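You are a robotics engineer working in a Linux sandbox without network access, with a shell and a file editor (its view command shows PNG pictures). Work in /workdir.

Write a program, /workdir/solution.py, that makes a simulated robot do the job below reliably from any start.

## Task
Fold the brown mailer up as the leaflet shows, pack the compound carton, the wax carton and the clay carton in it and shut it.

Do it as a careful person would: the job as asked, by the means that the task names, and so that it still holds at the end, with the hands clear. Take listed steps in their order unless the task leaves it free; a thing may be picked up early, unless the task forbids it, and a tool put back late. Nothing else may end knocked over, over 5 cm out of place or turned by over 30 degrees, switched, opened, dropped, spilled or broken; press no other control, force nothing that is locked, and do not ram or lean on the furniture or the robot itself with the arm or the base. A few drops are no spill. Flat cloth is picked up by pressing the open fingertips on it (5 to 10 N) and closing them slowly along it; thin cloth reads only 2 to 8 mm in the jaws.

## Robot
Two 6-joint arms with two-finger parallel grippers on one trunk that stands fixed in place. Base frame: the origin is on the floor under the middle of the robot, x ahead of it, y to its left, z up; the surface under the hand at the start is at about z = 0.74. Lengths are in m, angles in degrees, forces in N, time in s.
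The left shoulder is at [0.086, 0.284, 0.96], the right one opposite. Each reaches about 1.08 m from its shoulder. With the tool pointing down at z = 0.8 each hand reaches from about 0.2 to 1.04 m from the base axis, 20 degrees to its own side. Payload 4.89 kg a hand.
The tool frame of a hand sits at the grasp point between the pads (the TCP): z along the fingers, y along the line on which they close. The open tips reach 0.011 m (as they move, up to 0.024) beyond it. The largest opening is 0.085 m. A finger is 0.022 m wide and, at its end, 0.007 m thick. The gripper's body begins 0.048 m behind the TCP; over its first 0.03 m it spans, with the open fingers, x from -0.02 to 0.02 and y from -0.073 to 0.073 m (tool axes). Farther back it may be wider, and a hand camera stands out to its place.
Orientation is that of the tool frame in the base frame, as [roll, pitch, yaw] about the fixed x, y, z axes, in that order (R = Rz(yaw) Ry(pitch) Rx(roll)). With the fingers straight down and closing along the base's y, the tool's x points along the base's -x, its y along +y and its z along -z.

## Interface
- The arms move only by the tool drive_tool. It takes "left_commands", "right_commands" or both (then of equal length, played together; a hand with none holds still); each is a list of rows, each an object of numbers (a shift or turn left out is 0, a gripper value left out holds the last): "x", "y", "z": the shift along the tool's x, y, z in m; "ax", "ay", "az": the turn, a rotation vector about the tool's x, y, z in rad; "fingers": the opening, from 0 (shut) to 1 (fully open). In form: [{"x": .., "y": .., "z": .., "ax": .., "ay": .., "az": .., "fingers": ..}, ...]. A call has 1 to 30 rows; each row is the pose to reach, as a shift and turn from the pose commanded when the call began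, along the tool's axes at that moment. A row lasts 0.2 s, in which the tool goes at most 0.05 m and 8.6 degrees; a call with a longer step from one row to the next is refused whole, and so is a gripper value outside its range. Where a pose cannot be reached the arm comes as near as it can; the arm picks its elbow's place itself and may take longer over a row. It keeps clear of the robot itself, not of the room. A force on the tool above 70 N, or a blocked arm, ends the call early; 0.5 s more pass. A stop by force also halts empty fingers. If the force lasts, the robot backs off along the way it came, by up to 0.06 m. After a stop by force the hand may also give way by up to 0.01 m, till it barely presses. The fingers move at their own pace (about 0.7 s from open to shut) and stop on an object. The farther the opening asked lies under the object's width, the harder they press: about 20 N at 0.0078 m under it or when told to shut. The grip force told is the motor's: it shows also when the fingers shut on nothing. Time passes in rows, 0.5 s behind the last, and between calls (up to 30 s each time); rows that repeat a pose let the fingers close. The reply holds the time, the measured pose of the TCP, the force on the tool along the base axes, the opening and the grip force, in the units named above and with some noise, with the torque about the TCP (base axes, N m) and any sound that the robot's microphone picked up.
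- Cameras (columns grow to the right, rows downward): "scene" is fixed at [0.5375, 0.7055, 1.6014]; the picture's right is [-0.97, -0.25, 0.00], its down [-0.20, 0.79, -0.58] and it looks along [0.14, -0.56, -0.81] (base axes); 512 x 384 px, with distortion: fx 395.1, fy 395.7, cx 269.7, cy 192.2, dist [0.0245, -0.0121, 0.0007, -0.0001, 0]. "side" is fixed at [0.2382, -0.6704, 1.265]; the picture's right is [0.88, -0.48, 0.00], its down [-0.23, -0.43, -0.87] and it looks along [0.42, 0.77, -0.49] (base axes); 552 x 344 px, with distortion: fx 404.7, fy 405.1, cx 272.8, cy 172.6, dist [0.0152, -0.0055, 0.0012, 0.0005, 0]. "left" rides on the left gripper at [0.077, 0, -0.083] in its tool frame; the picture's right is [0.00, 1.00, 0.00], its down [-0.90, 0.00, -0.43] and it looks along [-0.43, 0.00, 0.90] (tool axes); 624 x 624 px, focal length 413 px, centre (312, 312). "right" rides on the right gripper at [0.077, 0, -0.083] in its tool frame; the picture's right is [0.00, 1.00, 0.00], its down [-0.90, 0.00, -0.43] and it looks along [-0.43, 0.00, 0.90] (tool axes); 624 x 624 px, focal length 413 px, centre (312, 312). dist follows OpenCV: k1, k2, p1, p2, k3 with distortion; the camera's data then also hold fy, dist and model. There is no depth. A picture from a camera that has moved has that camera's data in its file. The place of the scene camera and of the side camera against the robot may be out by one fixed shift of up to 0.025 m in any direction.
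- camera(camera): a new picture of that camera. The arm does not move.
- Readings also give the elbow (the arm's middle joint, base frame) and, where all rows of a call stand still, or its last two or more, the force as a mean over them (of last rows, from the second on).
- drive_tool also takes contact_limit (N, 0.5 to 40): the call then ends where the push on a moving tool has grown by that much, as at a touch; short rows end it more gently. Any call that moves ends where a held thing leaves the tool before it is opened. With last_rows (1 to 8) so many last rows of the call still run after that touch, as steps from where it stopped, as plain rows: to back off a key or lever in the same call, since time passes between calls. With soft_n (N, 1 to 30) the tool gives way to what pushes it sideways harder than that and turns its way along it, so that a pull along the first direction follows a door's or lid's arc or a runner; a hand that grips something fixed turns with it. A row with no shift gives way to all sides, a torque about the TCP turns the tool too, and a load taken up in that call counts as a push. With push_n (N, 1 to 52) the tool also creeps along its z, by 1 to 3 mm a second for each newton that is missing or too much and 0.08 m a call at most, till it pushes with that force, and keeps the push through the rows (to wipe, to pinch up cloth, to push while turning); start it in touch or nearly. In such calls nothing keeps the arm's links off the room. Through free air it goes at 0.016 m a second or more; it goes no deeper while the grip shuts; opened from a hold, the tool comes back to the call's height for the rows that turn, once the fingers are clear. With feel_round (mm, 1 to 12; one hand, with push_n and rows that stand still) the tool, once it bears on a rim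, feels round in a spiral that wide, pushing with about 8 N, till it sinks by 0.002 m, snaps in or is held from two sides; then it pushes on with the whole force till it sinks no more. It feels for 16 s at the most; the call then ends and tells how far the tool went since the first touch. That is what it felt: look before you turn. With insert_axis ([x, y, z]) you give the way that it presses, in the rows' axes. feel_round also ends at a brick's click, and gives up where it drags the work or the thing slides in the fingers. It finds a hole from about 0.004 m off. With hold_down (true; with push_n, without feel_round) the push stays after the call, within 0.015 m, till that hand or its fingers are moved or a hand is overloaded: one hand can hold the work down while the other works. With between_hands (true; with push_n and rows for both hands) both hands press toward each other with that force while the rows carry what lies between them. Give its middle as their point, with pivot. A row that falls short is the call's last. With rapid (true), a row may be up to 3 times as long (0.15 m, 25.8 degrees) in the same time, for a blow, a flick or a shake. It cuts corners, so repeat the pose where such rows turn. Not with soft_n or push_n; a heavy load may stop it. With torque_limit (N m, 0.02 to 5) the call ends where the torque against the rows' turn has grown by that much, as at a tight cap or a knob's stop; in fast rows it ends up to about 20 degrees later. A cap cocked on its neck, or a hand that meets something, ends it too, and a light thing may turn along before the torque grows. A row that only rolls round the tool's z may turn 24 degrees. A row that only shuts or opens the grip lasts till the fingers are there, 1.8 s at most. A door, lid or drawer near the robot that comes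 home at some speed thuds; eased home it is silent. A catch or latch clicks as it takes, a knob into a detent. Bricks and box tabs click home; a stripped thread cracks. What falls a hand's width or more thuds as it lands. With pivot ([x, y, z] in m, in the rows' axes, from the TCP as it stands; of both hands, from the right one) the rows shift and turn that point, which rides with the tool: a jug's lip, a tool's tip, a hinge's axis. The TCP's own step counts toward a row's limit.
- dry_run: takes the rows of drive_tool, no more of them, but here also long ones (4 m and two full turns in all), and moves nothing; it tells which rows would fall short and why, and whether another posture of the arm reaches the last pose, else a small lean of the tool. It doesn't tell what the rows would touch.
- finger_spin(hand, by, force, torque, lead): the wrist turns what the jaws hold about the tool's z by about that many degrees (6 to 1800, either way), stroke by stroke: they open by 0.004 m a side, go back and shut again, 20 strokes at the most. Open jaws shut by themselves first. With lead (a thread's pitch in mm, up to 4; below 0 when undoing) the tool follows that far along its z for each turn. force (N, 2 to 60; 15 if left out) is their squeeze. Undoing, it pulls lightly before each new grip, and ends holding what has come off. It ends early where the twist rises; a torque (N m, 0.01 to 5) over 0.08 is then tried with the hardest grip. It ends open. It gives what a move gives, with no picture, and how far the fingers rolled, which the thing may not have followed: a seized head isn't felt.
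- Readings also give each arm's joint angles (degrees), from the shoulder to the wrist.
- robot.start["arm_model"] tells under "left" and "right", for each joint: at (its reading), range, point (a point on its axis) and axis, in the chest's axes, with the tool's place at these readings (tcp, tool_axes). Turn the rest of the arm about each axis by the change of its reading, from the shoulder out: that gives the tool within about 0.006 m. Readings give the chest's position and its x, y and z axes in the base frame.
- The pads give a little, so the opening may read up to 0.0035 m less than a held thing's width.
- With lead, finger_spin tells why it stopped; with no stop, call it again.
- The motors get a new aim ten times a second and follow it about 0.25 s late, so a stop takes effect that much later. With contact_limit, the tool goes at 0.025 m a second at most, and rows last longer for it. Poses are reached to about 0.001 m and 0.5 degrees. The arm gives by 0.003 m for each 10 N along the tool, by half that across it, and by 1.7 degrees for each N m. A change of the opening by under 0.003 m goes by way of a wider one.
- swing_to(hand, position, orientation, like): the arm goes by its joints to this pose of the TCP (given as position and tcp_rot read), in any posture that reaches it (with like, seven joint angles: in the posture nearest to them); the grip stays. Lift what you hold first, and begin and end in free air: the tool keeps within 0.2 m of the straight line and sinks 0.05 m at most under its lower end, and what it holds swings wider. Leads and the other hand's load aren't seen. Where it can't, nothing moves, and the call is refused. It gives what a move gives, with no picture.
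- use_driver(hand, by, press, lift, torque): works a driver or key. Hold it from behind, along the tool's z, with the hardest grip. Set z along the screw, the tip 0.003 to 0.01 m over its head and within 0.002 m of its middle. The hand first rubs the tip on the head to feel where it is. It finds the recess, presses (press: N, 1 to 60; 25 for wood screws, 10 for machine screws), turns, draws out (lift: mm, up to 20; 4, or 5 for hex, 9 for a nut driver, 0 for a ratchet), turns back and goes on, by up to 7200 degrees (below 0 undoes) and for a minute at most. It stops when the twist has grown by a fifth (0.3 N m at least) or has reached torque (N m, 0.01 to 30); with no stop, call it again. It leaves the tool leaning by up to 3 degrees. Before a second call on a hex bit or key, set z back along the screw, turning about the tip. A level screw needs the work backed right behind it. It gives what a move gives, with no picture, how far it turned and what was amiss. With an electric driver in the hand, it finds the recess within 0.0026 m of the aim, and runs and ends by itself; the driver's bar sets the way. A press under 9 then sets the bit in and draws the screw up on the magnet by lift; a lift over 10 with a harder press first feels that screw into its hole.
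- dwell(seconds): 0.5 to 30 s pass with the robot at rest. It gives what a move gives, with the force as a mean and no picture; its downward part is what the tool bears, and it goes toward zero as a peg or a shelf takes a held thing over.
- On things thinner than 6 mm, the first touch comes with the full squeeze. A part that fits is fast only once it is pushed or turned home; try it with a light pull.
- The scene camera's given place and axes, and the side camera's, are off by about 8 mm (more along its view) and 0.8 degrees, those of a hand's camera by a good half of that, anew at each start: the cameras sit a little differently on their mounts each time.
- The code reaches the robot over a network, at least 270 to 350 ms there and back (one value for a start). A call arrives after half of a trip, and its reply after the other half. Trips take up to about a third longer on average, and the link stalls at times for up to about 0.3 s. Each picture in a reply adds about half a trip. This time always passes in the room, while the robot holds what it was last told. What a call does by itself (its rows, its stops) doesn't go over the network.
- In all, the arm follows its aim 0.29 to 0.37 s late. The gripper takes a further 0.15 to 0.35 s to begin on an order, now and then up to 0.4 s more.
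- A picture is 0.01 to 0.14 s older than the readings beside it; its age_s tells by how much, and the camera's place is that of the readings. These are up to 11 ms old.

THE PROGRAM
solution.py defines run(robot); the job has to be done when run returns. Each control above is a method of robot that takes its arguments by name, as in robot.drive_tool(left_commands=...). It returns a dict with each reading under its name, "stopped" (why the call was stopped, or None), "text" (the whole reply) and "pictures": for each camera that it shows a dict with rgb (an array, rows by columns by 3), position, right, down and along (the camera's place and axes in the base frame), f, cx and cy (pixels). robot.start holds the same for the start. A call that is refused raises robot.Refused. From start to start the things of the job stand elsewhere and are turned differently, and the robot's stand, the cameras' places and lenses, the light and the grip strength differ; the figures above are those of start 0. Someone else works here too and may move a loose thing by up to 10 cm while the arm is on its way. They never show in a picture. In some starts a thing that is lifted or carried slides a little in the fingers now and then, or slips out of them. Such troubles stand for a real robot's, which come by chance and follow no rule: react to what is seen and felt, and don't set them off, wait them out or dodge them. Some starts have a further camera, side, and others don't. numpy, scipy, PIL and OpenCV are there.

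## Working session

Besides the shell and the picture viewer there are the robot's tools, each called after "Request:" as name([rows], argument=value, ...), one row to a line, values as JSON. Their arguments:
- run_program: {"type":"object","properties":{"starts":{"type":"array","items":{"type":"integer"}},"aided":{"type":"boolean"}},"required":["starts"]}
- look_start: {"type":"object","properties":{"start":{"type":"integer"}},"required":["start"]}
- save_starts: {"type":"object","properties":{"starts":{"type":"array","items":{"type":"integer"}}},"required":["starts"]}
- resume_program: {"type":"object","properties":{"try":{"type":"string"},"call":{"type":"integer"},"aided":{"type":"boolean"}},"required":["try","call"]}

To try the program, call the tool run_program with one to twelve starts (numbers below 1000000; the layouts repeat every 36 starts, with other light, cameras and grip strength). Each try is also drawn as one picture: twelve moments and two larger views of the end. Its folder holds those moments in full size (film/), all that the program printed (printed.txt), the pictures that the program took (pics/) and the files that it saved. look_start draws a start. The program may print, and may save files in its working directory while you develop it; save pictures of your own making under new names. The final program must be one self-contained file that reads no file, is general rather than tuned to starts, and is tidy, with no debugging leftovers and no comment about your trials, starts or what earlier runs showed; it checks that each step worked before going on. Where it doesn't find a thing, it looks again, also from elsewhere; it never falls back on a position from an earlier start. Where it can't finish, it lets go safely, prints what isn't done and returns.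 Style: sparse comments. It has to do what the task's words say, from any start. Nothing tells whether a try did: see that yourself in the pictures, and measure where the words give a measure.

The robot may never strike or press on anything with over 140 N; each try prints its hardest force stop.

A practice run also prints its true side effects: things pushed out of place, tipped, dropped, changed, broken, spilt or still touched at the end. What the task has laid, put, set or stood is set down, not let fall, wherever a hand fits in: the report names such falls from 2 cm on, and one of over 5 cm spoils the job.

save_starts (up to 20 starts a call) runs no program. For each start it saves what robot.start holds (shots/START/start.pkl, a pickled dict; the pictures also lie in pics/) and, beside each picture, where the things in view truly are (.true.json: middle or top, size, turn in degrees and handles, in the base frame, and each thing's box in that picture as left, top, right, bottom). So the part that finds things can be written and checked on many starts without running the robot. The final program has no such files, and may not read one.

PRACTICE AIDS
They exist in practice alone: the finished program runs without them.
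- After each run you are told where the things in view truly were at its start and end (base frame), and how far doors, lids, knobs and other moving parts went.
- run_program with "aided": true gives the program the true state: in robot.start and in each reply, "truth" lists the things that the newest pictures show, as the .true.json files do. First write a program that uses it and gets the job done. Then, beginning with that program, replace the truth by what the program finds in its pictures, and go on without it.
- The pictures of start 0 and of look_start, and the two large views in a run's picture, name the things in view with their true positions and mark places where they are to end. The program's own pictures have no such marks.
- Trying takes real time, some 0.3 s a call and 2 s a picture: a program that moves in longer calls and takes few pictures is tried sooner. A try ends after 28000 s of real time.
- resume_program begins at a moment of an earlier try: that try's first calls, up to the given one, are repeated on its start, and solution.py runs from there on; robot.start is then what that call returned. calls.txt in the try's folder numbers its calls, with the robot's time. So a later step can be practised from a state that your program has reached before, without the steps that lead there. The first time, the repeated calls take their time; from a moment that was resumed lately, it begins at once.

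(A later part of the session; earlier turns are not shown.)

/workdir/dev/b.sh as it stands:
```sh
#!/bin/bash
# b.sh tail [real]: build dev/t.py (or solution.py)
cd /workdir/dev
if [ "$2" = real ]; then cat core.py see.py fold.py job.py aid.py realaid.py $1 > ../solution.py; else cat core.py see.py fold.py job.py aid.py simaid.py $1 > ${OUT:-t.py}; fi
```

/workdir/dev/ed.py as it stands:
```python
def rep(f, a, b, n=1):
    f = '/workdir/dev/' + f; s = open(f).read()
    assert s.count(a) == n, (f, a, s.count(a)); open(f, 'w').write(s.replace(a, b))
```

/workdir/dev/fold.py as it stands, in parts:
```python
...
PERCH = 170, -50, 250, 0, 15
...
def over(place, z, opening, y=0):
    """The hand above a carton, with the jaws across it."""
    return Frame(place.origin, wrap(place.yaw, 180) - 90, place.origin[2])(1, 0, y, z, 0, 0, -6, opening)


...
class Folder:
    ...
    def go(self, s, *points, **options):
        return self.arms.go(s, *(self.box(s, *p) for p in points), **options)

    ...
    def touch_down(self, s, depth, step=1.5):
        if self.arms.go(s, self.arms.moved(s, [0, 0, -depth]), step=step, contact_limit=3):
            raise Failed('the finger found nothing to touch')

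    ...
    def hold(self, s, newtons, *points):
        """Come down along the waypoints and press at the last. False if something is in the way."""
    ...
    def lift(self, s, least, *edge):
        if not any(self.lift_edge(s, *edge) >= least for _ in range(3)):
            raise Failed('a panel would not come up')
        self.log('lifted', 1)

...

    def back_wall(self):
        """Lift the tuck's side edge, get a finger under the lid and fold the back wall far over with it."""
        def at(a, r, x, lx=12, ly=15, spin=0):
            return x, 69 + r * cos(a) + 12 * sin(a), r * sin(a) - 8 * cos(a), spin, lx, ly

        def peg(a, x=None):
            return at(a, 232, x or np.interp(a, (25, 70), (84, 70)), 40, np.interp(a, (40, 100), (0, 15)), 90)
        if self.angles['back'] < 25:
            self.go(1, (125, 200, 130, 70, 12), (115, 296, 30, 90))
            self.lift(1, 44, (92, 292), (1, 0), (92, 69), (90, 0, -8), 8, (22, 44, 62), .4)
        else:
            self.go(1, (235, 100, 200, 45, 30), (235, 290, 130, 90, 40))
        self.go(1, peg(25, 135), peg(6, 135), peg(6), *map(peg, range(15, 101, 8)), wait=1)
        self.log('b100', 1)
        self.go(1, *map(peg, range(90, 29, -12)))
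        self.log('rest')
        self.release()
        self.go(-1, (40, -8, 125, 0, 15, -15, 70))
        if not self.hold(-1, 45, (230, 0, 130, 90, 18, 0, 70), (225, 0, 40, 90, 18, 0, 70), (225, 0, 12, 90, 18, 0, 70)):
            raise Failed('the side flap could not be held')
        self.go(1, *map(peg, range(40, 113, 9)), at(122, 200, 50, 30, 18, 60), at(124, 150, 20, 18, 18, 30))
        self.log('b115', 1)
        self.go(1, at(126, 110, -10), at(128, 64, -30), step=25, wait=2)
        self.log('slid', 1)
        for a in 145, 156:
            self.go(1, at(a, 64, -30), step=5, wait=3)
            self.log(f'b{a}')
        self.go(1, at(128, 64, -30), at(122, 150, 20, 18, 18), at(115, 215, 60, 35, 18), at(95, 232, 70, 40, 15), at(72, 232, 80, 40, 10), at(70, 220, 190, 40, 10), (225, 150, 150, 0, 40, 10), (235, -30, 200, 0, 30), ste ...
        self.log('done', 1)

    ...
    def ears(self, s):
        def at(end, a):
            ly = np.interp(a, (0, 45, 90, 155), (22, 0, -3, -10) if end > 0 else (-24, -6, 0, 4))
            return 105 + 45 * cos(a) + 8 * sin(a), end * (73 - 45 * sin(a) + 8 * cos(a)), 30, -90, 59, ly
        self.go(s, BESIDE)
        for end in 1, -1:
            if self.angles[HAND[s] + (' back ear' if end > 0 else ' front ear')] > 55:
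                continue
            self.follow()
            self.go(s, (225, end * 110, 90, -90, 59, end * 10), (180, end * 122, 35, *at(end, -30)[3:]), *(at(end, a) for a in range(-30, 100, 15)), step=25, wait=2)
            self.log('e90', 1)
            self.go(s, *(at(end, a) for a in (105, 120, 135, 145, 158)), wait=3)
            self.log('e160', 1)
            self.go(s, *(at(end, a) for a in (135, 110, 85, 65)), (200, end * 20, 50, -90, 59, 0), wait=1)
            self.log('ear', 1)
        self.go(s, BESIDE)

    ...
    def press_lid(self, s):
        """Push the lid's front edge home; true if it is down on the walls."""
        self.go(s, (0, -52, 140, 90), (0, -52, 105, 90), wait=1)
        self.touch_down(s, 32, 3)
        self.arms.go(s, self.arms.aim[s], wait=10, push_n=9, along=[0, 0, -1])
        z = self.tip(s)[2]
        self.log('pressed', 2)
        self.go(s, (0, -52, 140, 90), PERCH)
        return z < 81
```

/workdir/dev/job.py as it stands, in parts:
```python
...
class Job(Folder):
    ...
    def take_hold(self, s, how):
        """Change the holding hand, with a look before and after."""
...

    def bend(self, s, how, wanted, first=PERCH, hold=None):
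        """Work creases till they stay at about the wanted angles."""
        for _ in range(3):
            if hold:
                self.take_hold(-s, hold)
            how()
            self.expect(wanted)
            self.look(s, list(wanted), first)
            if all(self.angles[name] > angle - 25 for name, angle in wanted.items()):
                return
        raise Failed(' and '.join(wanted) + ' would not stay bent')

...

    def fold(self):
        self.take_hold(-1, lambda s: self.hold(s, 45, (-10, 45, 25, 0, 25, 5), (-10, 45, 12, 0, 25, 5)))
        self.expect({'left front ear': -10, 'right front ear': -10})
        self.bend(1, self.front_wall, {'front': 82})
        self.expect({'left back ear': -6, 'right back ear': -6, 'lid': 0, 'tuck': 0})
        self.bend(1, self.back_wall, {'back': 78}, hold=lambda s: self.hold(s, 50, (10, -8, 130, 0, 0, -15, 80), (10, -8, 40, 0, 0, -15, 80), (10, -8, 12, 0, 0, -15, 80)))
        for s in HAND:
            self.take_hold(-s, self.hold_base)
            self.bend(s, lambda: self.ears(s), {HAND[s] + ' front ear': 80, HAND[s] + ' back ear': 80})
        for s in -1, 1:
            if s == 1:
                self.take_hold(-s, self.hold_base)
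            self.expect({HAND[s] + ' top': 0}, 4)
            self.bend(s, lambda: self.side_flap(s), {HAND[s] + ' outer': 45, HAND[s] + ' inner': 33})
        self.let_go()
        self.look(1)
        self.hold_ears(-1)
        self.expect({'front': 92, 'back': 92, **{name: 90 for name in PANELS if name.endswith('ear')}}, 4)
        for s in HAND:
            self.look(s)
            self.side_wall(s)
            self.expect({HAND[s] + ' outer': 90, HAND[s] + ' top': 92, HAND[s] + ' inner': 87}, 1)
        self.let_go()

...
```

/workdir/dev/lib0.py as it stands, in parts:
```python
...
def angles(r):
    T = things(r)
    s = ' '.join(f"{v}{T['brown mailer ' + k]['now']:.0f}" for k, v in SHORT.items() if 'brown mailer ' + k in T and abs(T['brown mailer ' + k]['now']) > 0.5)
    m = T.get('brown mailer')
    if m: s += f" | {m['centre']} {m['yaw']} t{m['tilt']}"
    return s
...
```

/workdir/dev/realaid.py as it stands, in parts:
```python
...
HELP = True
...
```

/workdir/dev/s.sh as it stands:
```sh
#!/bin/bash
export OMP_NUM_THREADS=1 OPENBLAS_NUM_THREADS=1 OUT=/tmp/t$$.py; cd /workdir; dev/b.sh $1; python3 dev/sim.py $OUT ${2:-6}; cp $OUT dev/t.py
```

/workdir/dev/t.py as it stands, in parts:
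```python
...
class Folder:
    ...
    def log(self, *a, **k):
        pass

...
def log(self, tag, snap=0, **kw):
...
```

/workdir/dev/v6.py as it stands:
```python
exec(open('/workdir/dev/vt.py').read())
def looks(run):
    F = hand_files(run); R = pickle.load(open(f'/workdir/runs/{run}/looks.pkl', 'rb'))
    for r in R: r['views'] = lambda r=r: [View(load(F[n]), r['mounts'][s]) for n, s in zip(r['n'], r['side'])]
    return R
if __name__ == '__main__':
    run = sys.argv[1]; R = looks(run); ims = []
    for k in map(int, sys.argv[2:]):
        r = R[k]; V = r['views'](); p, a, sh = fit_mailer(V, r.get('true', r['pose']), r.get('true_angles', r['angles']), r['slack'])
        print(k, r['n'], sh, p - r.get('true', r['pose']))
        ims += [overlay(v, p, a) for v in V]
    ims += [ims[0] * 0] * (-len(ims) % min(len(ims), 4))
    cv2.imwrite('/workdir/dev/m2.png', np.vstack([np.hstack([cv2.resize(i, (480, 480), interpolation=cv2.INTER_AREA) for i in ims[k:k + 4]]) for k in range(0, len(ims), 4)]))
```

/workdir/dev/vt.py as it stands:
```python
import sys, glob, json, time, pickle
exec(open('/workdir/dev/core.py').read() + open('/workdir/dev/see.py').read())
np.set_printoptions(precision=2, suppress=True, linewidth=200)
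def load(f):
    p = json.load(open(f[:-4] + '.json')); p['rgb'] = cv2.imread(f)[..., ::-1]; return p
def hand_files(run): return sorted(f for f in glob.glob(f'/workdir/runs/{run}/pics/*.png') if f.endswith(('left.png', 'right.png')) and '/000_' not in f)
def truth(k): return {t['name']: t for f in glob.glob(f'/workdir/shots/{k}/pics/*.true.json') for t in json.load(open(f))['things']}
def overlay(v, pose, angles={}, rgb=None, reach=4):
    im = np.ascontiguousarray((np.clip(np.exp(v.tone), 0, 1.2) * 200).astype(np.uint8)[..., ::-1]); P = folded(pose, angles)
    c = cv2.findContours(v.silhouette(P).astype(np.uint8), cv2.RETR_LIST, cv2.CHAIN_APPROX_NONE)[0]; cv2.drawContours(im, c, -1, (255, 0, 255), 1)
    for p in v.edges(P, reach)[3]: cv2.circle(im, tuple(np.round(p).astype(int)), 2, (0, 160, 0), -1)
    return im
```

```bash
cd /workdir/dev; python3 - <<'E'
from ed import rep
rep('fold.py', '''    def back_wall(self):
        """Lift the tuck's side edge, get a finger under the lid and fold the back wall far over with it."""
''', '''    def lift_lid(self):
        self.go(1, (125, 200, 130, 70, 12), (115, 296, 30, 90, 0, -8))
        self.lift(1, 44, (92, 292), (1, 0), (92, 69), (90, 0, -8), 8, (22, 44, 62), .4)
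        self.go(1, (190, 200, 180, 70, 15))

    def back_wall(self):
        """Get a finger under the tuck, swing the lid up with it and fold the back wall far over."""
''')
rep('fold.py', '''        if self.angles['back'] < 25:
            self.go(1, (125, 200, 130, 70, 12), (115, 296, 30, 90))
            self.lift(1, 44, (92, 292), (1, 0), (92, 69), (90, 0, -8), 8, (22, 44, 62), .4)
        else:
            self.go(1, (235, 100, 200, 45, 30), (235, 290, 130, 90, 40))
        self.go(1, peg(25, 135), peg(6, 135)''', '''        self.go(1, (230, 100, 200, 45, 30), (190, 250, 130, 90, 40, -5), peg(20, 135), peg(6, 135)''')
rep('fold.py', "np.interp(a, (25, 70), (84, 70))", "np.interp(a, (25, 70), (80, 70))")
rep('fold.py', '''        self.go(s, (0, -52, 140, 90), (0, -52, 105, 90), wait=1)
        self.touch_down(s, 32, 3)
        self.arms.go(s, self.arms.aim[s], wait=10, push_n=9, along=[0, 0, -1])
''', '''        self.go(s, (0, -52, 140, 90), (0, -52, 90, 90), step=15, wait=1)
        self.arms.go(s, self.arms.aim[s], wait=14, push_n=9, along=[0, 0, -1])
''')
rep('job.py', '''        self.bend(1, self.back_wall, {'back': 78}, hold=lambda s: self.hold(s, 50, (10, -8, 130, 0, 0, -15, 80), (10, -8, 40, 0, 0, -15, 80), (10, -8, 12, 0, 0, -15, 80)))
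''', '''        self.bend(1, self.raise_back, {'back': 78})
''')
rep('job.py', '''    def fold(self):
''', '''    def raise_back(self):
        self.take_hold(-1, lambda s: self.hold(s, 50, *((10, -8, z, 0, 0, -15, 80) for z in (130, 40, 12))))
        if self.angles['back'] < 12:
            self.bend(1, self.lift_lid, {'back': 20})
        self.back_wall()

    def fold(self):
''')
rep('job.py', "wanted, first=PERCH, hold=None):", "wanted, first=PERCH):")
rep('job.py', '''            if hold:
                self.take_hold(-s, hold)
''', '')
rep('job.py', "self.angles[name] > angle - 25 for", "self.angles[name] > .65 * angle for")
rep('fold.py', "' front ear')] > 55", "' front ear')] > 52")
E
(MU_CARD=0.4 EDGE=0.40 timeout 560 ./s.sh nil.py 25 > /tmp/a.txt 2>&1 & MU_CARD=0.4 EDGE=0.56 timeout 560 ./s.sh nil.py 29 > /tmp/b.txt 2>&1; wait); for f in /tmp/a.txt /tmp/b.txt; do grep '!!\|b100\|b156' $f | cut -c1-150; tail -n 3 $f | cut -c1-180; done
```

```text
  172 b100     | F82 B90 Lid7 Tk1 | off [0. 0.] 0  T r*:tuckflap=5
  194 b156     r(-31 18 36.5) f(0.7 5.0 8.7) | B149 lbe-8 rbe-8 | off [-0. -2.] -1  T l:leftinnerwall=11 r:backwall=11
      !! 385.0 right hand body geom 1 touches right wall top 2.4N
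      !! 407.3 left hand body geom 1 touches left wall top 3.4N
  606 shut     l(0 -63 140.2) f(0.1 0.1 -0.1) g70.3 |  | off [0. 1.] 0  T l:lid=4
  612 pressed  l(0 -52 72.8) f(-2.1 -1.5 9.0) |  | off [0. 0.] 0  T l:lid=4
robot 616s, real 77s, calls 336, fmax 53
  146 b100     | B90 Lid7 Tk1 | off [0. 0.] 0  T r*:tuckflap=4
  168 b156     r(-30 18 36.1) f(0.7 5.1 8.9) | B149 lbe-8 rbe-8 | off [-2. -2.] 0  T l:leftinnerwall=11 r:backwall=11
      !! 359.3 right hand body geom 1 touches right wall top 2.3N
      !! 381.7 left hand body geom 1 touches left wall top 4.0N
  585 shut     l(0 -63 140.2) f(0.2 -0.0 0.5) g70.3 |  | off [1. 1.] 0  T l:lid=4
  590 pressed  l(0 -52 72.8) f(-1.9 -1.6 9.0) |  | off [0. 0.] 0  T l:lid=4
robot 594s, real 75s, calls 322, fmax 53
```

```bash
cd /workdir/dev; ./b.sh nil.py real
```

```text
(no output)
```

Request:
run_program(starts=[18,29,14,5,33,10], aided=true)

```text
start 18: the program ran to its end; ended at 351 s after 154 calls; force stops 0; side effects: none; picture: runs/026_start18/film.png
truly, at the start (base frame, m): brown mailer middle [0.53, -0.046, 0.741], turned -80.0 degrees; compound carton middle [0.514, 0.343, 0.749], turned 11.0 degrees; brown mailer inside top [0.534, -0.046, 0.743], turned -80.0 degrees; wax carton middle [0.534, -0.369, 0.748], turned 12.0 degrees; clay carton middle [0.503, -0.478, 0.748], turned -179.0 degrees; brown mailer left outer wall middle [0.506, 0.098, 0.741], turned to 0.0 degrees (shut 90.0, open 0.0); brown mailer left back ear middle [0.611, 0.105, 0.741], turned to 0.0 degrees (shut 90.0, open 0.0); brown mailer left wall top middle [0.499, 0.138, 0.741], turned to 0.0 degrees (shut 90.0, open 0.0); brown mailer right inner wall middle [0.567, -0.27, 0.741], turned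 to 0.0 degrees (shut 90.0, open 0.0); brown mailer back wall middle [0.635, -0.029, 0.741], turned to -0.0 degrees (shut 90.0, open 0.0); brown mailer right wall top middle [0.561, -0.231, 0.741], turned to 0.0 degrees (shut 90.0, open 0.0); brown mailer left inner wall middle [0.492, 0.178, 0.741], turned to 0.0 degrees (shut 90.0, open 0.0); brown mailer right front ear middle [0.449, -0.198, 0.741], turned to -0.0 degrees (shut 90.0, open 0.0); brown mailer left front ear middle [0.404, 0.071, 0.741], turned to -0.0 degrees (shut 90.0, open 0.0); brown mailer left lid wing middle [0.718, 0.113, 0.741], turned to 0.0 degrees (shut 90.0, open 0.0); brown mailer right outer wall middle [0.554, -0.19, 0.741], turned to 0.0 degrees (shut 90.0, open 0.0)
truly, at the end (base frame, m): brown mailer middle [0.538, -0.007, 0.741], turned -89.0 degrees; compound carton middle [0.774, 0.341, 0.749], turned 0.0 degrees; brown mailer inside top [0.542, -0.007, 0.743], turned -89.0 degrees; wax carton middle [0.642, -0.423, 0.748], turned 0.0 degrees; clay carton middle [0.503, -0.478, 0.748], turned -179.0 degrees; brown mailer left front ear middle [0.451, 0.128, 0.774], turned to -9.9 degrees (shut 90.0, open 0.0); brown mailer right lid wing middle [0.656, -0.13, 0.877], turned to 0.0 degrees (shut 90.0, open 0.0); brown mailer right front ear middle [0.49, -0.117, 0.785], turned to 81.1 degrees (shut 90.0, open 0.0); brown mailer left inner wall middle [0.534, 0.22, 0.741], turned to 0.6 degrees (shut 90.0, open 0.0); brown mailer left wall top middle [0.535, 0.18, 0.742], turned to -0.6 degrees (shut 90.0, open 0.0); brown mailer left outer wall middle [0.536, 0.139, 0.742], turned to 0.1 degrees (shut 90.0, open 0.0); brown mailer right back ear middle [0.592, -0.116, 0.786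], turned to 79.6 degrees (shut 90.0, open 0.0); brown mailer left back ear middle [0.588, 0.104, 0.786], turned to 81.7 degrees (shut 90.0, open 0.0); brown mailer tuck flap middle [0.685, -0.004, 0.973], turned to 1.0 degrees (shut 90.0, open 0.0); brown mailer left lid wing middle [0.652, 0.121, 0.877], turned to 0.0 degrees (shut 90.0, open 0.0); brown mailer right wall top middle [0.542, -0.193, 0.742], turned to 0.0 degrees (shut 90.0, open 0.0)
truly, parts that move: brown mailer left outer wall turns from 90 (shut) to 0 (open) degrees: 0 at the start, -0.1 to 0.1 on the way, 0.1 at the end; brown mailer left back ear turns from 90 (shut) to 0 (open) degrees: 0 at the start, -20.2 to 150.6 on the way, 81.7 at the end; brown mailer left wall top turns from 90 (shut) to 0 (open) degrees: 0 at the start, -0.7 to 0.2 on the way, -0.6 at the end; brown mailer right inner wall turns from 90 (shut) to 0 (open) degrees: 0 at the start, 0 to 0 on the way, -0 at the end; brown mailer back wall turns from 90 (shut) to 0 (open) degrees: -0 at the start, -0 to 146.2 on the way, 70.8 at the end; brown mailer right wall top turns from 90 (shut) to 0 (open) degrees: 0 at the start, 0 to 0.1 on the way, 0 at the end; brown mailer left inner wall turns from 90 (shut) to 0 (open) degrees: 0 at the start, 0 to 0.8 on the way, 0.6 at the end; brown mailer right front ear turns from 90 (shut) to 0 (open) degrees: -0 at the start, -27.9 to 152.9 on the way, 81.1 at the end
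Not done: folding, packing, shutting (an arm fell short).

start 29: the program ran to its end; ended at 915 s after 390 calls; force stops 0; side effects: none; picture: runs/026_start29/film.png
truly, at the start (base frame, m): brown mailer middle [0.761, -0.182, 0.741], turned -123.0 degrees; compound carton middle [0.758, 0.112, 0.749], turned -125.0 degrees; brown mailer inside top [0.764, -0.184, 0.743], turned -123.0 degrees; wax carton middle [0.729, -0.515, 0.748], turned 98.0 degrees; clay carton middle [0.893, -0.515, 0.748], turned 176.0 degrees; brown mailer left front ear middle [0.747, -0.01, 0.741], turned to -0.0 degrees (shut 90.0, open 0.0); brown mailer right inner wall middle [0.637, -0.372, 0.741], turned to 0.0 degrees (shut 90.0, open 0.0); brown mailer front wall middle [0.672, -0.124, 0.741], turned to 0.0 degrees (shut 90.0, open 0.0); brown mailer right wall top middle [0.659, -0.339, 0.741], turned to 0.0 degrees (shut 90.0, open 0.0); brown mailer right outer wall middle [0.681, -0.304, 0.741], turned to 0.0 degrees (shut 90.0, open 0.0); brown mailer left outer wall middle [0.841, -0.06, 0.741], turned to 0.0 degrees (shut 90.0, open 0.0); brown mailer left wall top middle [0.863, -0.026, 0.741], turned to 0.0 degrees (shut 90.0, open 0.0); brown mailer left inner wall middle [0.885, 0.008, 0.741], turned to 0.0 degrees (shut 90.0, open 0.0); brown mailer right front ear middle [0.598, -0.239, 0.741], turned to -0.0 degrees (shut 90.0, open 0.0); brown mailer right back ear middle [0.775, -0.354, 0.741], turned to 0.0 degrees (shut 90.0, open 0.0); brown mailer left back ear middle [0.924, -0.125, 0.741], turned to 0.0 degrees (shut 90.0, open 0.0)
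truly, at the end (base frame, m): brown mailer middle [0.651, -0.002, 0.741], turned -91.0 degrees; compound carton middle [0.659, 0.061, 0.752], turned 180.0 degrees; brown mailer inside top [0.655, -0.002, 0.743], turned -91.0 degrees; wax carton middle [0.652, -0.063, 0.751], turned 178.0 degrees; clay carton middle [0.655, 0.002, 0.751], turned 179.0 degrees; brown mailer left wall top middle [0.654, 0.103, 0.816], turned to 92.8 degrees (shut 90.0, open 0.0); brown mailer right wall top middle [0.649, -0.107, 0.816], turned to 92.4 degrees (shut 90.0, open 0.0); brown mailer left lid wing middle [0.654, 0.095, 0.786], turned to 90.2 degrees (shut 90.0, open 0.0); brown mailer left front ear middle [0.616, 0.104, 0.778], turned to 89.6 degrees (shut 90.0, open 0.0); brown mailer left outer wall middle [0.654, 0.106, 0.779], turned to 89.7 degrees (shut 90.0, open 0.0); brown mailer right lid wing middle [0.65, -0.1, 0.786], turned to 89.2 degrees (shut 90.0, open 0.0); brown mailer right front ear middle [0.611, -0.107, 0.778], turned to 89.6 degrees (shut 90.0, open 0.0); brown mailer left inner wall middle [0.653, 0.099, 0.779], turned to 86.6 degrees (shut 90.0, open 0.0); brown mailer right outer wall middle [0.649, -0.111, 0.779], turned to 89.7 degrees (shut 90.0, open 0.0); brown mailer right inner wall middle [0.649, -0.104, 0.779], turned to 87.1 degrees (shut 90.0, open 0.0); brown mailer left back ear middle [0.691, 0.102, 0.777], turned to 89.6 degrees (shut 90.0, open 0.0)
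truly, parts that move: brown mailer left front ear turns from 90 (shut) to 0 (open) degrees: -0 at the start, -30.4 to 155.7 on the way, 89.6 at the end; brown mailer right inner wall turns from 90 (shut) to 0 (open) degrees: 0 at the start, 0 to 133.5 on the way, 87.1 at the end; brown mailer front wall turns from 90 (shut) to 0 (open) degrees: 0 at the start, -0.9 to 148.1 on the way, 89.3 at the end; brown mailer right wall top turns from 90 (shut) to 0 (open) degrees: 0 at the start, 0 to 94.6 on the way, 92.4 at the end; brown mailer right outer wall turns from 90 (shut) to 0 (open) degrees: 0 at the start, 0 to 92 on the way, 89.7 at the end; brown mailer left outer wall turns from 90 (shut) to 0 (open) degrees: 0 at the start, 0 to 93.4 on the way, 89.7 at the end; brown mailer left wall top turns from 90 (shut) to 0 (open) degrees: 0 at the start, -0.7 to 94.6 on the way, 92.8 at the end; brown mailer left inner wall turns from 90 (shut) to 0 (open) degrees: 0 at the start, 0 to 131.8 on the way, 86.6 at the end

start 14: the program ran to its end; ended at 980 s after 420 calls; force stops 0; side effects: none; picture: runs/026_start14/film.png
truly, at the start (base frame, m): brown mailer middle [0.687, -0.014, 0.741], turned -155.0 degrees; compound carton middle [0.573, 0.329, 0.749], turned 23.0 degrees; brown mailer inside top [0.689, -0.018, 0.743], turned -155.0 degrees; wax carton middle [0.712, -0.452, 0.748], turned -23.0 degrees; clay carton middle [0.597, -0.37, 0.748], turned 22.0 degrees; brown mailer right lid wing middle [0.661, -0.259, 0.741], turned to 0.0 degrees (shut 90.0, open 0.0); brown mailer tuck flap middle [0.817, -0.298, 0.741], turned to -0.0 degrees (shut 90.0, open 0.0); brown mailer lid middle [0.775, -0.206, 0.741], turned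 to 0.0 degrees (shut 90.0, open 0.0); brown mailer right back ear middle [0.607, -0.166, 0.741], turned to 0.0 degrees (shut 90.0, open 0.0); brown mailer front wall middle [0.643, 0.083, 0.741], turned to 0.0 degrees (shut 90.0, open 0.0); brown mailer back wall middle [0.731, -0.111, 0.741], turned to -0.0 degrees (shut 90.0, open 0.0); brown mailer left front ear middle [0.767, 0.138, 0.741], turned to -0.0 degrees (shut 90.0, open 0.0); brown mailer right front ear middle [0.519, 0.025, 0.741], turned to -0.0 degrees (shut 90.0, open 0.0); brown mailer left lid wing middle [0.889, -0.155, 0.741], turned to 0.0 degrees (shut 90.0, open 0.0); brown mailer right outer wall middle [0.554, -0.075, 0.741], turned to -0.0 degrees (shut 90.0, open 0.0); brown mailer right wall top middle [0.517, -0.092, 0.741], turned to 0.0 degrees (shut 90.0, open 0.0)
truly, at the end (base frame, m): brown mailer middle [0.632, 0.002, 0.741], turned -91.0 degrees; compound carton middle [0.636, 0.07, 0.752], turned 0.0 degrees; brown mailer inside top [0.636, 0.002, 0.743], turned -91.0 degrees; wax carton middle [0.634, -0.06, 0.751], turned -2.0 degrees; clay carton middle [0.637, 0.008, 0.751], turned -2.0 degrees; brown mailer left wall top middle [0.635, 0.107, 0.816], turned to 92.2 degrees (shut 90.0, open 0.0); brown mailer right wall top middle [0.63, -0.103, 0.816], turned to 92.2 degrees (shut 90.0, open 0.0); brown mailer left front ear middle [0.596, 0.108, 0.779], turned to 89.6 degrees (shut 90.0, open 0.0); brown mailer left lid wing middle [0.635, 0.099, 0.786], turned to 89.2 degrees (shut 90.0, open 0.0); brown mailer left outer wall middle [0.635, 0.11, 0.779], turned to 89.6 degrees (shut 90.0, open 0.0); brown mailer right front ear middle [0.592, -0.103, 0.779],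 turned to 89.6 degrees (shut 90.0, open 0.0); brown mailer right lid wing middle [0.631, -0.096, 0.786], turned to 89.5 degrees (shut 90.0, open 0.0); brown mailer left inner wall middle [0.634, 0.103, 0.779], turned to 87.3 degrees (shut 90.0, open 0.0); brown mailer right outer wall middle [0.63, -0.107, 0.779], turned to 89.6 degrees (shut 90.0, open 0.0); brown mailer right inner wall middle [0.63, -0.1, 0.779], turned to 87.2 degrees (shut 90.0, open 0.0); brown mailer left back ear middle [0.671, 0.106, 0.777], turned to 89.6 degrees (shut 90.0, open 0.0)
truly, parts that move: brown mailer right lid wing turns from 90 (shut) to 0 (open) degrees: 0 at the start, -1.4 to 164.4 on the way, 89.5 at the end; brown mailer tuck flap turns from 90 (shut) to 0 (open) degrees: -0 at the start, -0 to 110.6 on the way, 88.7 at the end; brown mailer lid turns from 90 (shut) to 0 (open) degrees: 0 at the start, -10.9 to 91 on the way, 91 at the end; brown mailer right back ear turns from 90 (shut) to 0 (open) degrees: 0 at the start, -19.6 to 148.8 on the way, 89.6 at the end; brown mailer front wall turns from 90 (shut) to 0 (open) degrees: 0 at the start, 0 to 147.8 on the way, 88.5 at the end; brown mailer back wall turns from 90 (shut) to 0 (open) degrees: -0 at the start, -0 to 145.9 on the way, 91 at the end; brown mailer left front ear turns from 90 (shut) to 0 (open) degrees: -0 at the start, -29.1 to 151.7 on the way, 89.6 at the end; brown mailer right front ear turns from 90 (shut) to 0 (open) degrees: -0 at the start, -29.1 to 152.9 on the way, 89.6 at the end

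start 5: the program ran to its end; ended at 921 s after 397 calls; force stops 0; side effects: none; picture: runs/026_start5/film.png
truly, at the start (base frame, m): brown mailer middle [0.728, -0.02, 0.741], turned -60.0 degrees; compound carton middle [0.707, 0.38, 0.749], turned 28.0 degrees; brown mailer inside top [0.731, -0.018, 0.743], turned -60.0 degrees; wax carton middle [0.657, -0.345, 0.748], turned -92.0 degrees; clay carton middle [0.901, -0.307, 0.748], turned -129.0 degrees; brown mailer left inner wall middle [0.613, 0.176, 0.741], turned to 0.0 degrees (shut 90.0, open 0.0); brown mailer left wall top middle [0.634, 0.141, 0.741], turned to 0.0 degrees (shut 90.0, open 0.0); brown mailer left outer wall middle [0.654, 0.106, 0.741], turned to 0.0 degrees (shut 90.0, open 0.0); brown mailer left back ear middle [0.75, 0.151, 0.741], turned to 0.0 degrees (shut 90.0, open 0.0); brown mailer left front ear middle [0.568, 0.044, 0.741], turned to -0.0 degrees (shut 90.0, open 0.0); brown mailer right front ear middle [0.706, -0.191, 0.741], turned to -0.0 degrees (shut 90.0, open 0.0); brown mailer left lid wing middle [0.848, 0.195, 0.741], turned to 0.0 degrees (shut 90.0, open 0.0); brown mailer front wall middle [0.636, -0.074, 0.741], turned to 0.0 degrees (shut 90.0, open 0.0); brown mailer back wall middle [0.82, 0.034, 0.741], turned to -0.0 degrees (shut 90.0, open 0.0); brown mailer right wall top middle [0.822, -0.182, 0.741], turned to 0.0 degrees (shut 90.0, open 0.0); brown mailer right outer wall middle [0.802, -0.146, 0.741], turned to 0.0 degrees (shut 90.0, open 0.0)
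truly, at the end (base frame, m): brown mailer middle [0.652, -0.004, 0.741], turned -89.0 degrees; compound carton middle [0.653, 0.06, 0.752], turned 2.0 degrees; brown mailer inside top [0.656, -0.004, 0.743], turned -89.0 degrees; wax carton middle [0.656, -0.064, 0.751], turned -177.0 degrees; clay carton middle [0.654, 0.002, 0.751], turned -179.0 degrees; brown mailer left wall top middle [0.65, 0.101, 0.816], turned to 92.9 degrees (shut 90.0, open 0.0); brown mailer right wall top middle [0.654, -0.109, 0.816], turned to 92.8 degrees (shut 90.0, open 0.0); brown mailer left front ear middle [0.612, 0.101, 0.778], turned to 89.6 degrees (shut 90.0, open 0.0); brown mailer left lid wing middle [0.651, 0.094, 0.786], turned to 89.2 degrees (shut 90.0, open 0.0); brown mailer left outer wall middle [0.65, 0.105, 0.779], turned to 89.7 degrees (shut 90.0, open 0.0); brown mailer right front ear middle [0.616, -0.109, 0.778], turned to 89.6 degrees (shut 90.0, open 0.0); brown mailer right lid wing middle [0.654, -0.101, 0.786], turned to 89.2 degrees (shut 90.0, open 0.0); brown mailer left inner wall middle [0.651, 0.098, 0.779], turned to 86.6 degrees (shut 90.0, open 0.0); brown mailer right outer wall middle [0.654, -0.112, 0.779], turned to 89.7 degrees (shut 90.0, open 0.0); brown mailer right inner wall middle [0.654, -0.105, 0.779], turned to 86.7 degrees (shut 90.0, open 0.0); brown mailer left back ear middle [0.687, 0.102, 0.777], turned to 89.6 degrees (shut 90.0, open 0.0)
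truly, parts that move: brown mailer left inner wall turns from 90 (shut) to 0 (open) degrees: 0 at the start, 0 to 139 on the way, 86.6 at the end; brown mailer left wall top turns from 90 (shut) to 0 (open) degrees: 0 at the start, -0.7 to 94.5 on the way, 92.9 at the end; brown mailer left outer wall turns from 90 (shut) to 0 (open) degrees: 0 at the start, -0.1 to 94.5 on the way, 89.7 at the end; brown mailer left back ear turns from 90 (shut) to 0 (open) degrees: 0 at the start, -20.9 to 148 on the way, 89.6 at the end; brown mailer left front ear turns from 90 (shut) to 0 (open) degrees: -0 at the start, -29.2 to 154.1 on the way, 89.6 at the end; brown mailer right front ear turns from 90 (shut) to 0 (open) degrees: -0 at the start, -29.2 to 153.1 on the way, 89.6 at the end; brown mailer left lid wing turns from 90 (shut) to 0 (open) degrees: 0 at the start, -0.3 to 161.3 on the way, 89.2 at the end; brown mailer front wall turns from 90 (shut) to 0 (open) degrees: 0 at the start, -0.4 to 147.9 on the way, 89.3 at the end

start 33: the program ran to its end; ended at 469 s after 205 calls; force stops 0; side effects: none; picture: runs/026_start33/film.png
truly, at the start (base frame, m): brown mailer middle [0.651, 0.025, 0.741], turned 171.0 degrees; compound carton middle [0.512, 0.359, 0.749], turned 129.0 degrees; brown mailer inside top [0.651, 0.021, 0.743], turned 171.0 degrees; wax carton middle [0.474, -0.377, 0.748], turned 93.0 degrees; clay carton middle [0.559, -0.457, 0.748], turned 79.0 degrees; brown mailer front wall middle [0.667, 0.13, 0.741], turned to 0.0 degrees (shut 90.0, open 0.0); brown mailer left front ear middle [0.802, 0.109, 0.741], turned to -0.0 degrees (shut 90.0, open 0.0); brown mailer right front ear middle [0.532, 0.149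, 0.741], turned to -0.0 degrees (shut 90.0, open 0.0); brown mailer left outer wall middle [0.796, 0.003, 0.741], turned to 0.0 degrees (shut 90.0, open 0.0); brown mailer right outer wall middle [0.507, 0.047, 0.741], turned to 0.0 degrees (shut 90.0, open 0.0); brown mailer left wall top middle [0.836, -0.003, 0.741], turned to 0.0 degrees (shut 90.0, open 0.0); brown mailer back wall middle [0.636, -0.081, 0.741], turned to -0.0 degrees (shut 90.0, open 0.0); brown mailer tuck flap middle [0.605, -0.284, 0.741], turned to -0.0 degrees (shut 90.0, open 0.0); brown mailer right wall top middle [0.467, 0.053, 0.741], turned to 0.0 degrees (shut 90.0, open 0.0); brown mailer left inner wall middle [0.876, -0.009, 0.741], turned to 0.0 degrees (shut 90.0, open 0.0); brown mailer left back ear middle [0.771, -0.099, 0.741], turned to 0.0 degrees (shut 90.0, open 0.0)
truly, at the end (base frame, m): brown mailer middle [0.541, 0.002, 0.741], turned -91.0 degrees; compound carton middle [0.513, 0.417, 0.749], turned 180.0 degrees; brown mailer inside top [0.545, 0.002, 0.743], turned -91.0 degrees; wax carton middle [0.737, -0.413, 0.748], turned 180.0 degrees; clay carton middle [0.559, -0.457, 0.748], turned 79.0 degrees; brown mailer right front ear middle [0.459, -0.132, 0.777], turned to -10.4 degrees (shut 90.0, open 0.0); brown mailer left lid wing middle [0.66, 0.126, 0.877], turned to 0.3 degrees (shut 90.0, open 0.0); brown mailer left front ear middle [0.464, 0.139, 0.777], turned to -10.4 degrees (shut 90.0, open 0.0); brown mailer right inner wall middle [0.538, -0.225, 0.742], turned to -0.1 degrees (shut 90.0, open 0.0); brown mailer right wall top middle [0.538, -0.185, 0.742], turned to 0.0 degrees (shut 90.0, open 0.0); brown mailer right outer wall middle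 [0.539, -0.144, 0.742], turned to 0.2 degrees (shut 90.0, open 0.0); brown mailer right back ear middle [0.591, -0.108, 0.786], turned to 82.2 degrees (shut 90.0, open 0.0); brown mailer right lid wing middle [0.656, -0.125, 0.877], turned to 0.3 degrees (shut 90.0, open 0.0); brown mailer tuck flap middle [0.69, 0.0, 0.972], turned to 1.1 degrees (shut 90.0, open 0.0); brown mailer left wall top middle [0.544, 0.189, 0.742], turned to -0.6 degrees (shut 90.0, open 0.0); brown mailer left back ear middle [0.628, 0.137, 0.774], turned to -6.5 degrees (shut 90.0, open 0.0)
truly, parts that move: brown mailer front wall turns from 90 (shut) to 0 (open) degrees: 0 at the start, 0 to 147.5 on the way, 81.8 at the end; brown mailer left front ear turns from 90 (shut) to 0 (open) degrees: -0 at the start, -27.9 to 0.1 on the way, -10.4 at the end; brown mailer right front ear turns from 90 (shut) to 0 (open) degrees: -0 at the start, -27.9 to 0.1 on the way, -10.4 at the end; brown mailer left outer wall turns from 90 (shut) to 0 (open) degrees: 0 at the start, -0.2 to 0.1 on the way, 0.1 at the end; brown mailer right outer wall turns from 90 (shut) to 0 (open) degrees: 0 at the start, 0 to 0.3 on the way, 0.2 at the end; brown mailer left wall top turns from 90 (shut) to 0 (open) degrees: 0 at the start, -0.7 to 0.2 on the way, -0.6 at the end; brown mailer back wall turns from 90 (shut) to 0 (open) degrees: -0 at the start, -0 to 146.2 on the way, 70.1 at the end; brown mailer tuck flap turns from 90 (shut) to 0 (open) degrees: -0 at the start, -0 to 2.3 on the way, 1.1 at the end
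Not done: folding, packing, shutting (an arm fell short).

start 10: the program ran to its end; ended at 933 s after 408 calls; force stops 0; side effects: none; picture: runs/026_start10/film.png
truly, at the start (base frame, m): brown mailer middle [0.592, 0.161, 0.741], turned -127.0 degrees; compound carton middle [0.6, 0.527, 0.749], turned -10.0 degrees; brown mailer inside top [0.595, 0.158, 0.743], turned -127.0 degrees; wax carton middle [0.562, -0.305, 0.748], turned -109.0 degrees; clay carton middle [0.728, -0.181, 0.748], turned 174.0 degrees; brown mailer left front ear middle [0.59, 0.333, 0.741], turned to -0.0 degrees (shut 90.0, open 0.0); brown mailer front wall middle [0.507, 0.225, 0.741], turned to 0.0 degrees (shut 90.0, open 0.0); brown mailer left outer wall middle [0.68, 0.277, 0.741], turned to 0.0 degrees (shut 90.0, open 0.0); brown mailer left wall top middle [0.705, 0.31, 0.741], turned to 0.0 degrees (shut 90.0, open 0.0); brown mailer left inner wall middle [0.729, 0.342, 0.741], turned to 0.0 degrees (shut 90.0, open 0.0); brown mailer right front ear middle [0.426, 0.115, 0.741], turned to -0.0 degrees (shut 90.0, open 0.0); brown mailer right back ear middle [0.594, -0.012, 0.741], turned to 0.0 degrees (shut 90.0, open 0.0); brown mailer left back ear middle [0.758, 0.206, 0.741], turned to 0.0 degrees (shut 90.0, open 0.0); brown mailer back wall middle [0.678, 0.097, 0.741], turned to -0.0 degrees (shut 90.0, open 0.0); brown mailer right inner wall middle [0.456, -0.021, 0.741], turned to 0.0 degrees (shut 90.0, open 0.0); brown mailer right wall top middle [0.48, 0.011, 0.741], turned to 0.0 degrees (shut 90.0, open 0.0)
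truly, at the end (base frame, m): brown mailer middle [0.579, 0.007, 0.741], turned -92.0 degrees; compound carton middle [0.583, 0.075, 0.752], turned 0.0 degrees; brown mailer inside top [0.583, 0.007, 0.743], turned -92.0 degrees; wax carton middle [0.579, -0.051, 0.751], turned 178.0 degrees; clay carton middle [0.584, 0.016, 0.751], turned 178.0 degrees; brown mailer left wall top middle [0.582, 0.112, 0.816], turned to 93.0 degrees (shut 90.0, open 0.0); brown mailer right wall top middle [0.576, -0.098, 0.816], turned to 93.2 degrees (shut 90.0, open 0.0); brown mailer left front ear middle [0.544, 0.113, 0.778], turned to 89.6 degrees (shut 90.0, open 0.0); brown mailer left lid wing middle [0.582, 0.104, 0.786], turned to 89.2 degrees (shut 90.0, open 0.0); brown mailer left outer wall middle [0.582, 0.116, 0.779], turned to 89.7 degrees (shut 90.0, open 0.0); brown mailer right front ear middle [0.538, -0.097, 0.778], turned to 89.6 degrees (shut 90.0, open 0.0); brown mailer right lid wing middle [0.576, -0.09, 0.786], turned to 89.2 degrees (shut 90.0, open 0.0); brown mailer left inner wall middle [0.582, 0.108, 0.779], turned to 86.4 degrees (shut 90.0, open 0.0); brown mailer right outer wall middle [0.576, -0.101, 0.779], turned to 89.7 degrees (shut 90.0, open 0.0); brown mailer right inner wall middle [0.576, -0.094, 0.779], turned to 86.3 degrees (shut 90.0, open 0.0); brown mailer left back ear middle [0.619, 0.111, 0.777], turned to 89.6 degrees (shut 90.0, open 0.0)
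truly, parts that move: brown mailer left front ear turns from 90 (shut) to 0 (open) degrees: -0 at the start, -27.8 to 153.9 on the way, 89.6 at the end; brown mailer front wall turns from 90 (shut) to 0 (open) degrees: 0 at the start, 0 to 147 on the way, 89.3 at the end; brown mailer left outer wall turns from 90 (shut) to 0 (open) degrees: 0 at the start, -0.1 to 93 on the way, 89.7 at the end; brown mailer left wall top turns from 90 (shut) to 0 (open) degrees: 0 at the start, -0.8 to 94.6 on the way, 93 at the end; brown mailer left inner wall turns from 90 (shut) to 0 (open) degrees: 0 at the start, 0 to 137.4 on the way, 86.4 at the end; brown mailer right front ear turns from 90 (shut) to 0 (open) degrees: -0 at the start, -27.8 to 153.3 on the way, 89.6 at the end; brown mailer right back ear turns from 90 (shut) to 0 (open) degrees: 0 at the start, -21.3 to 150.7 on the way, 89.6 at the end; brown mailer left back ear turns from 90 (shut) to 0 (open) degrees: 0 at the start, -21.3 to 147.5 on the way, 89.6 at the end
```

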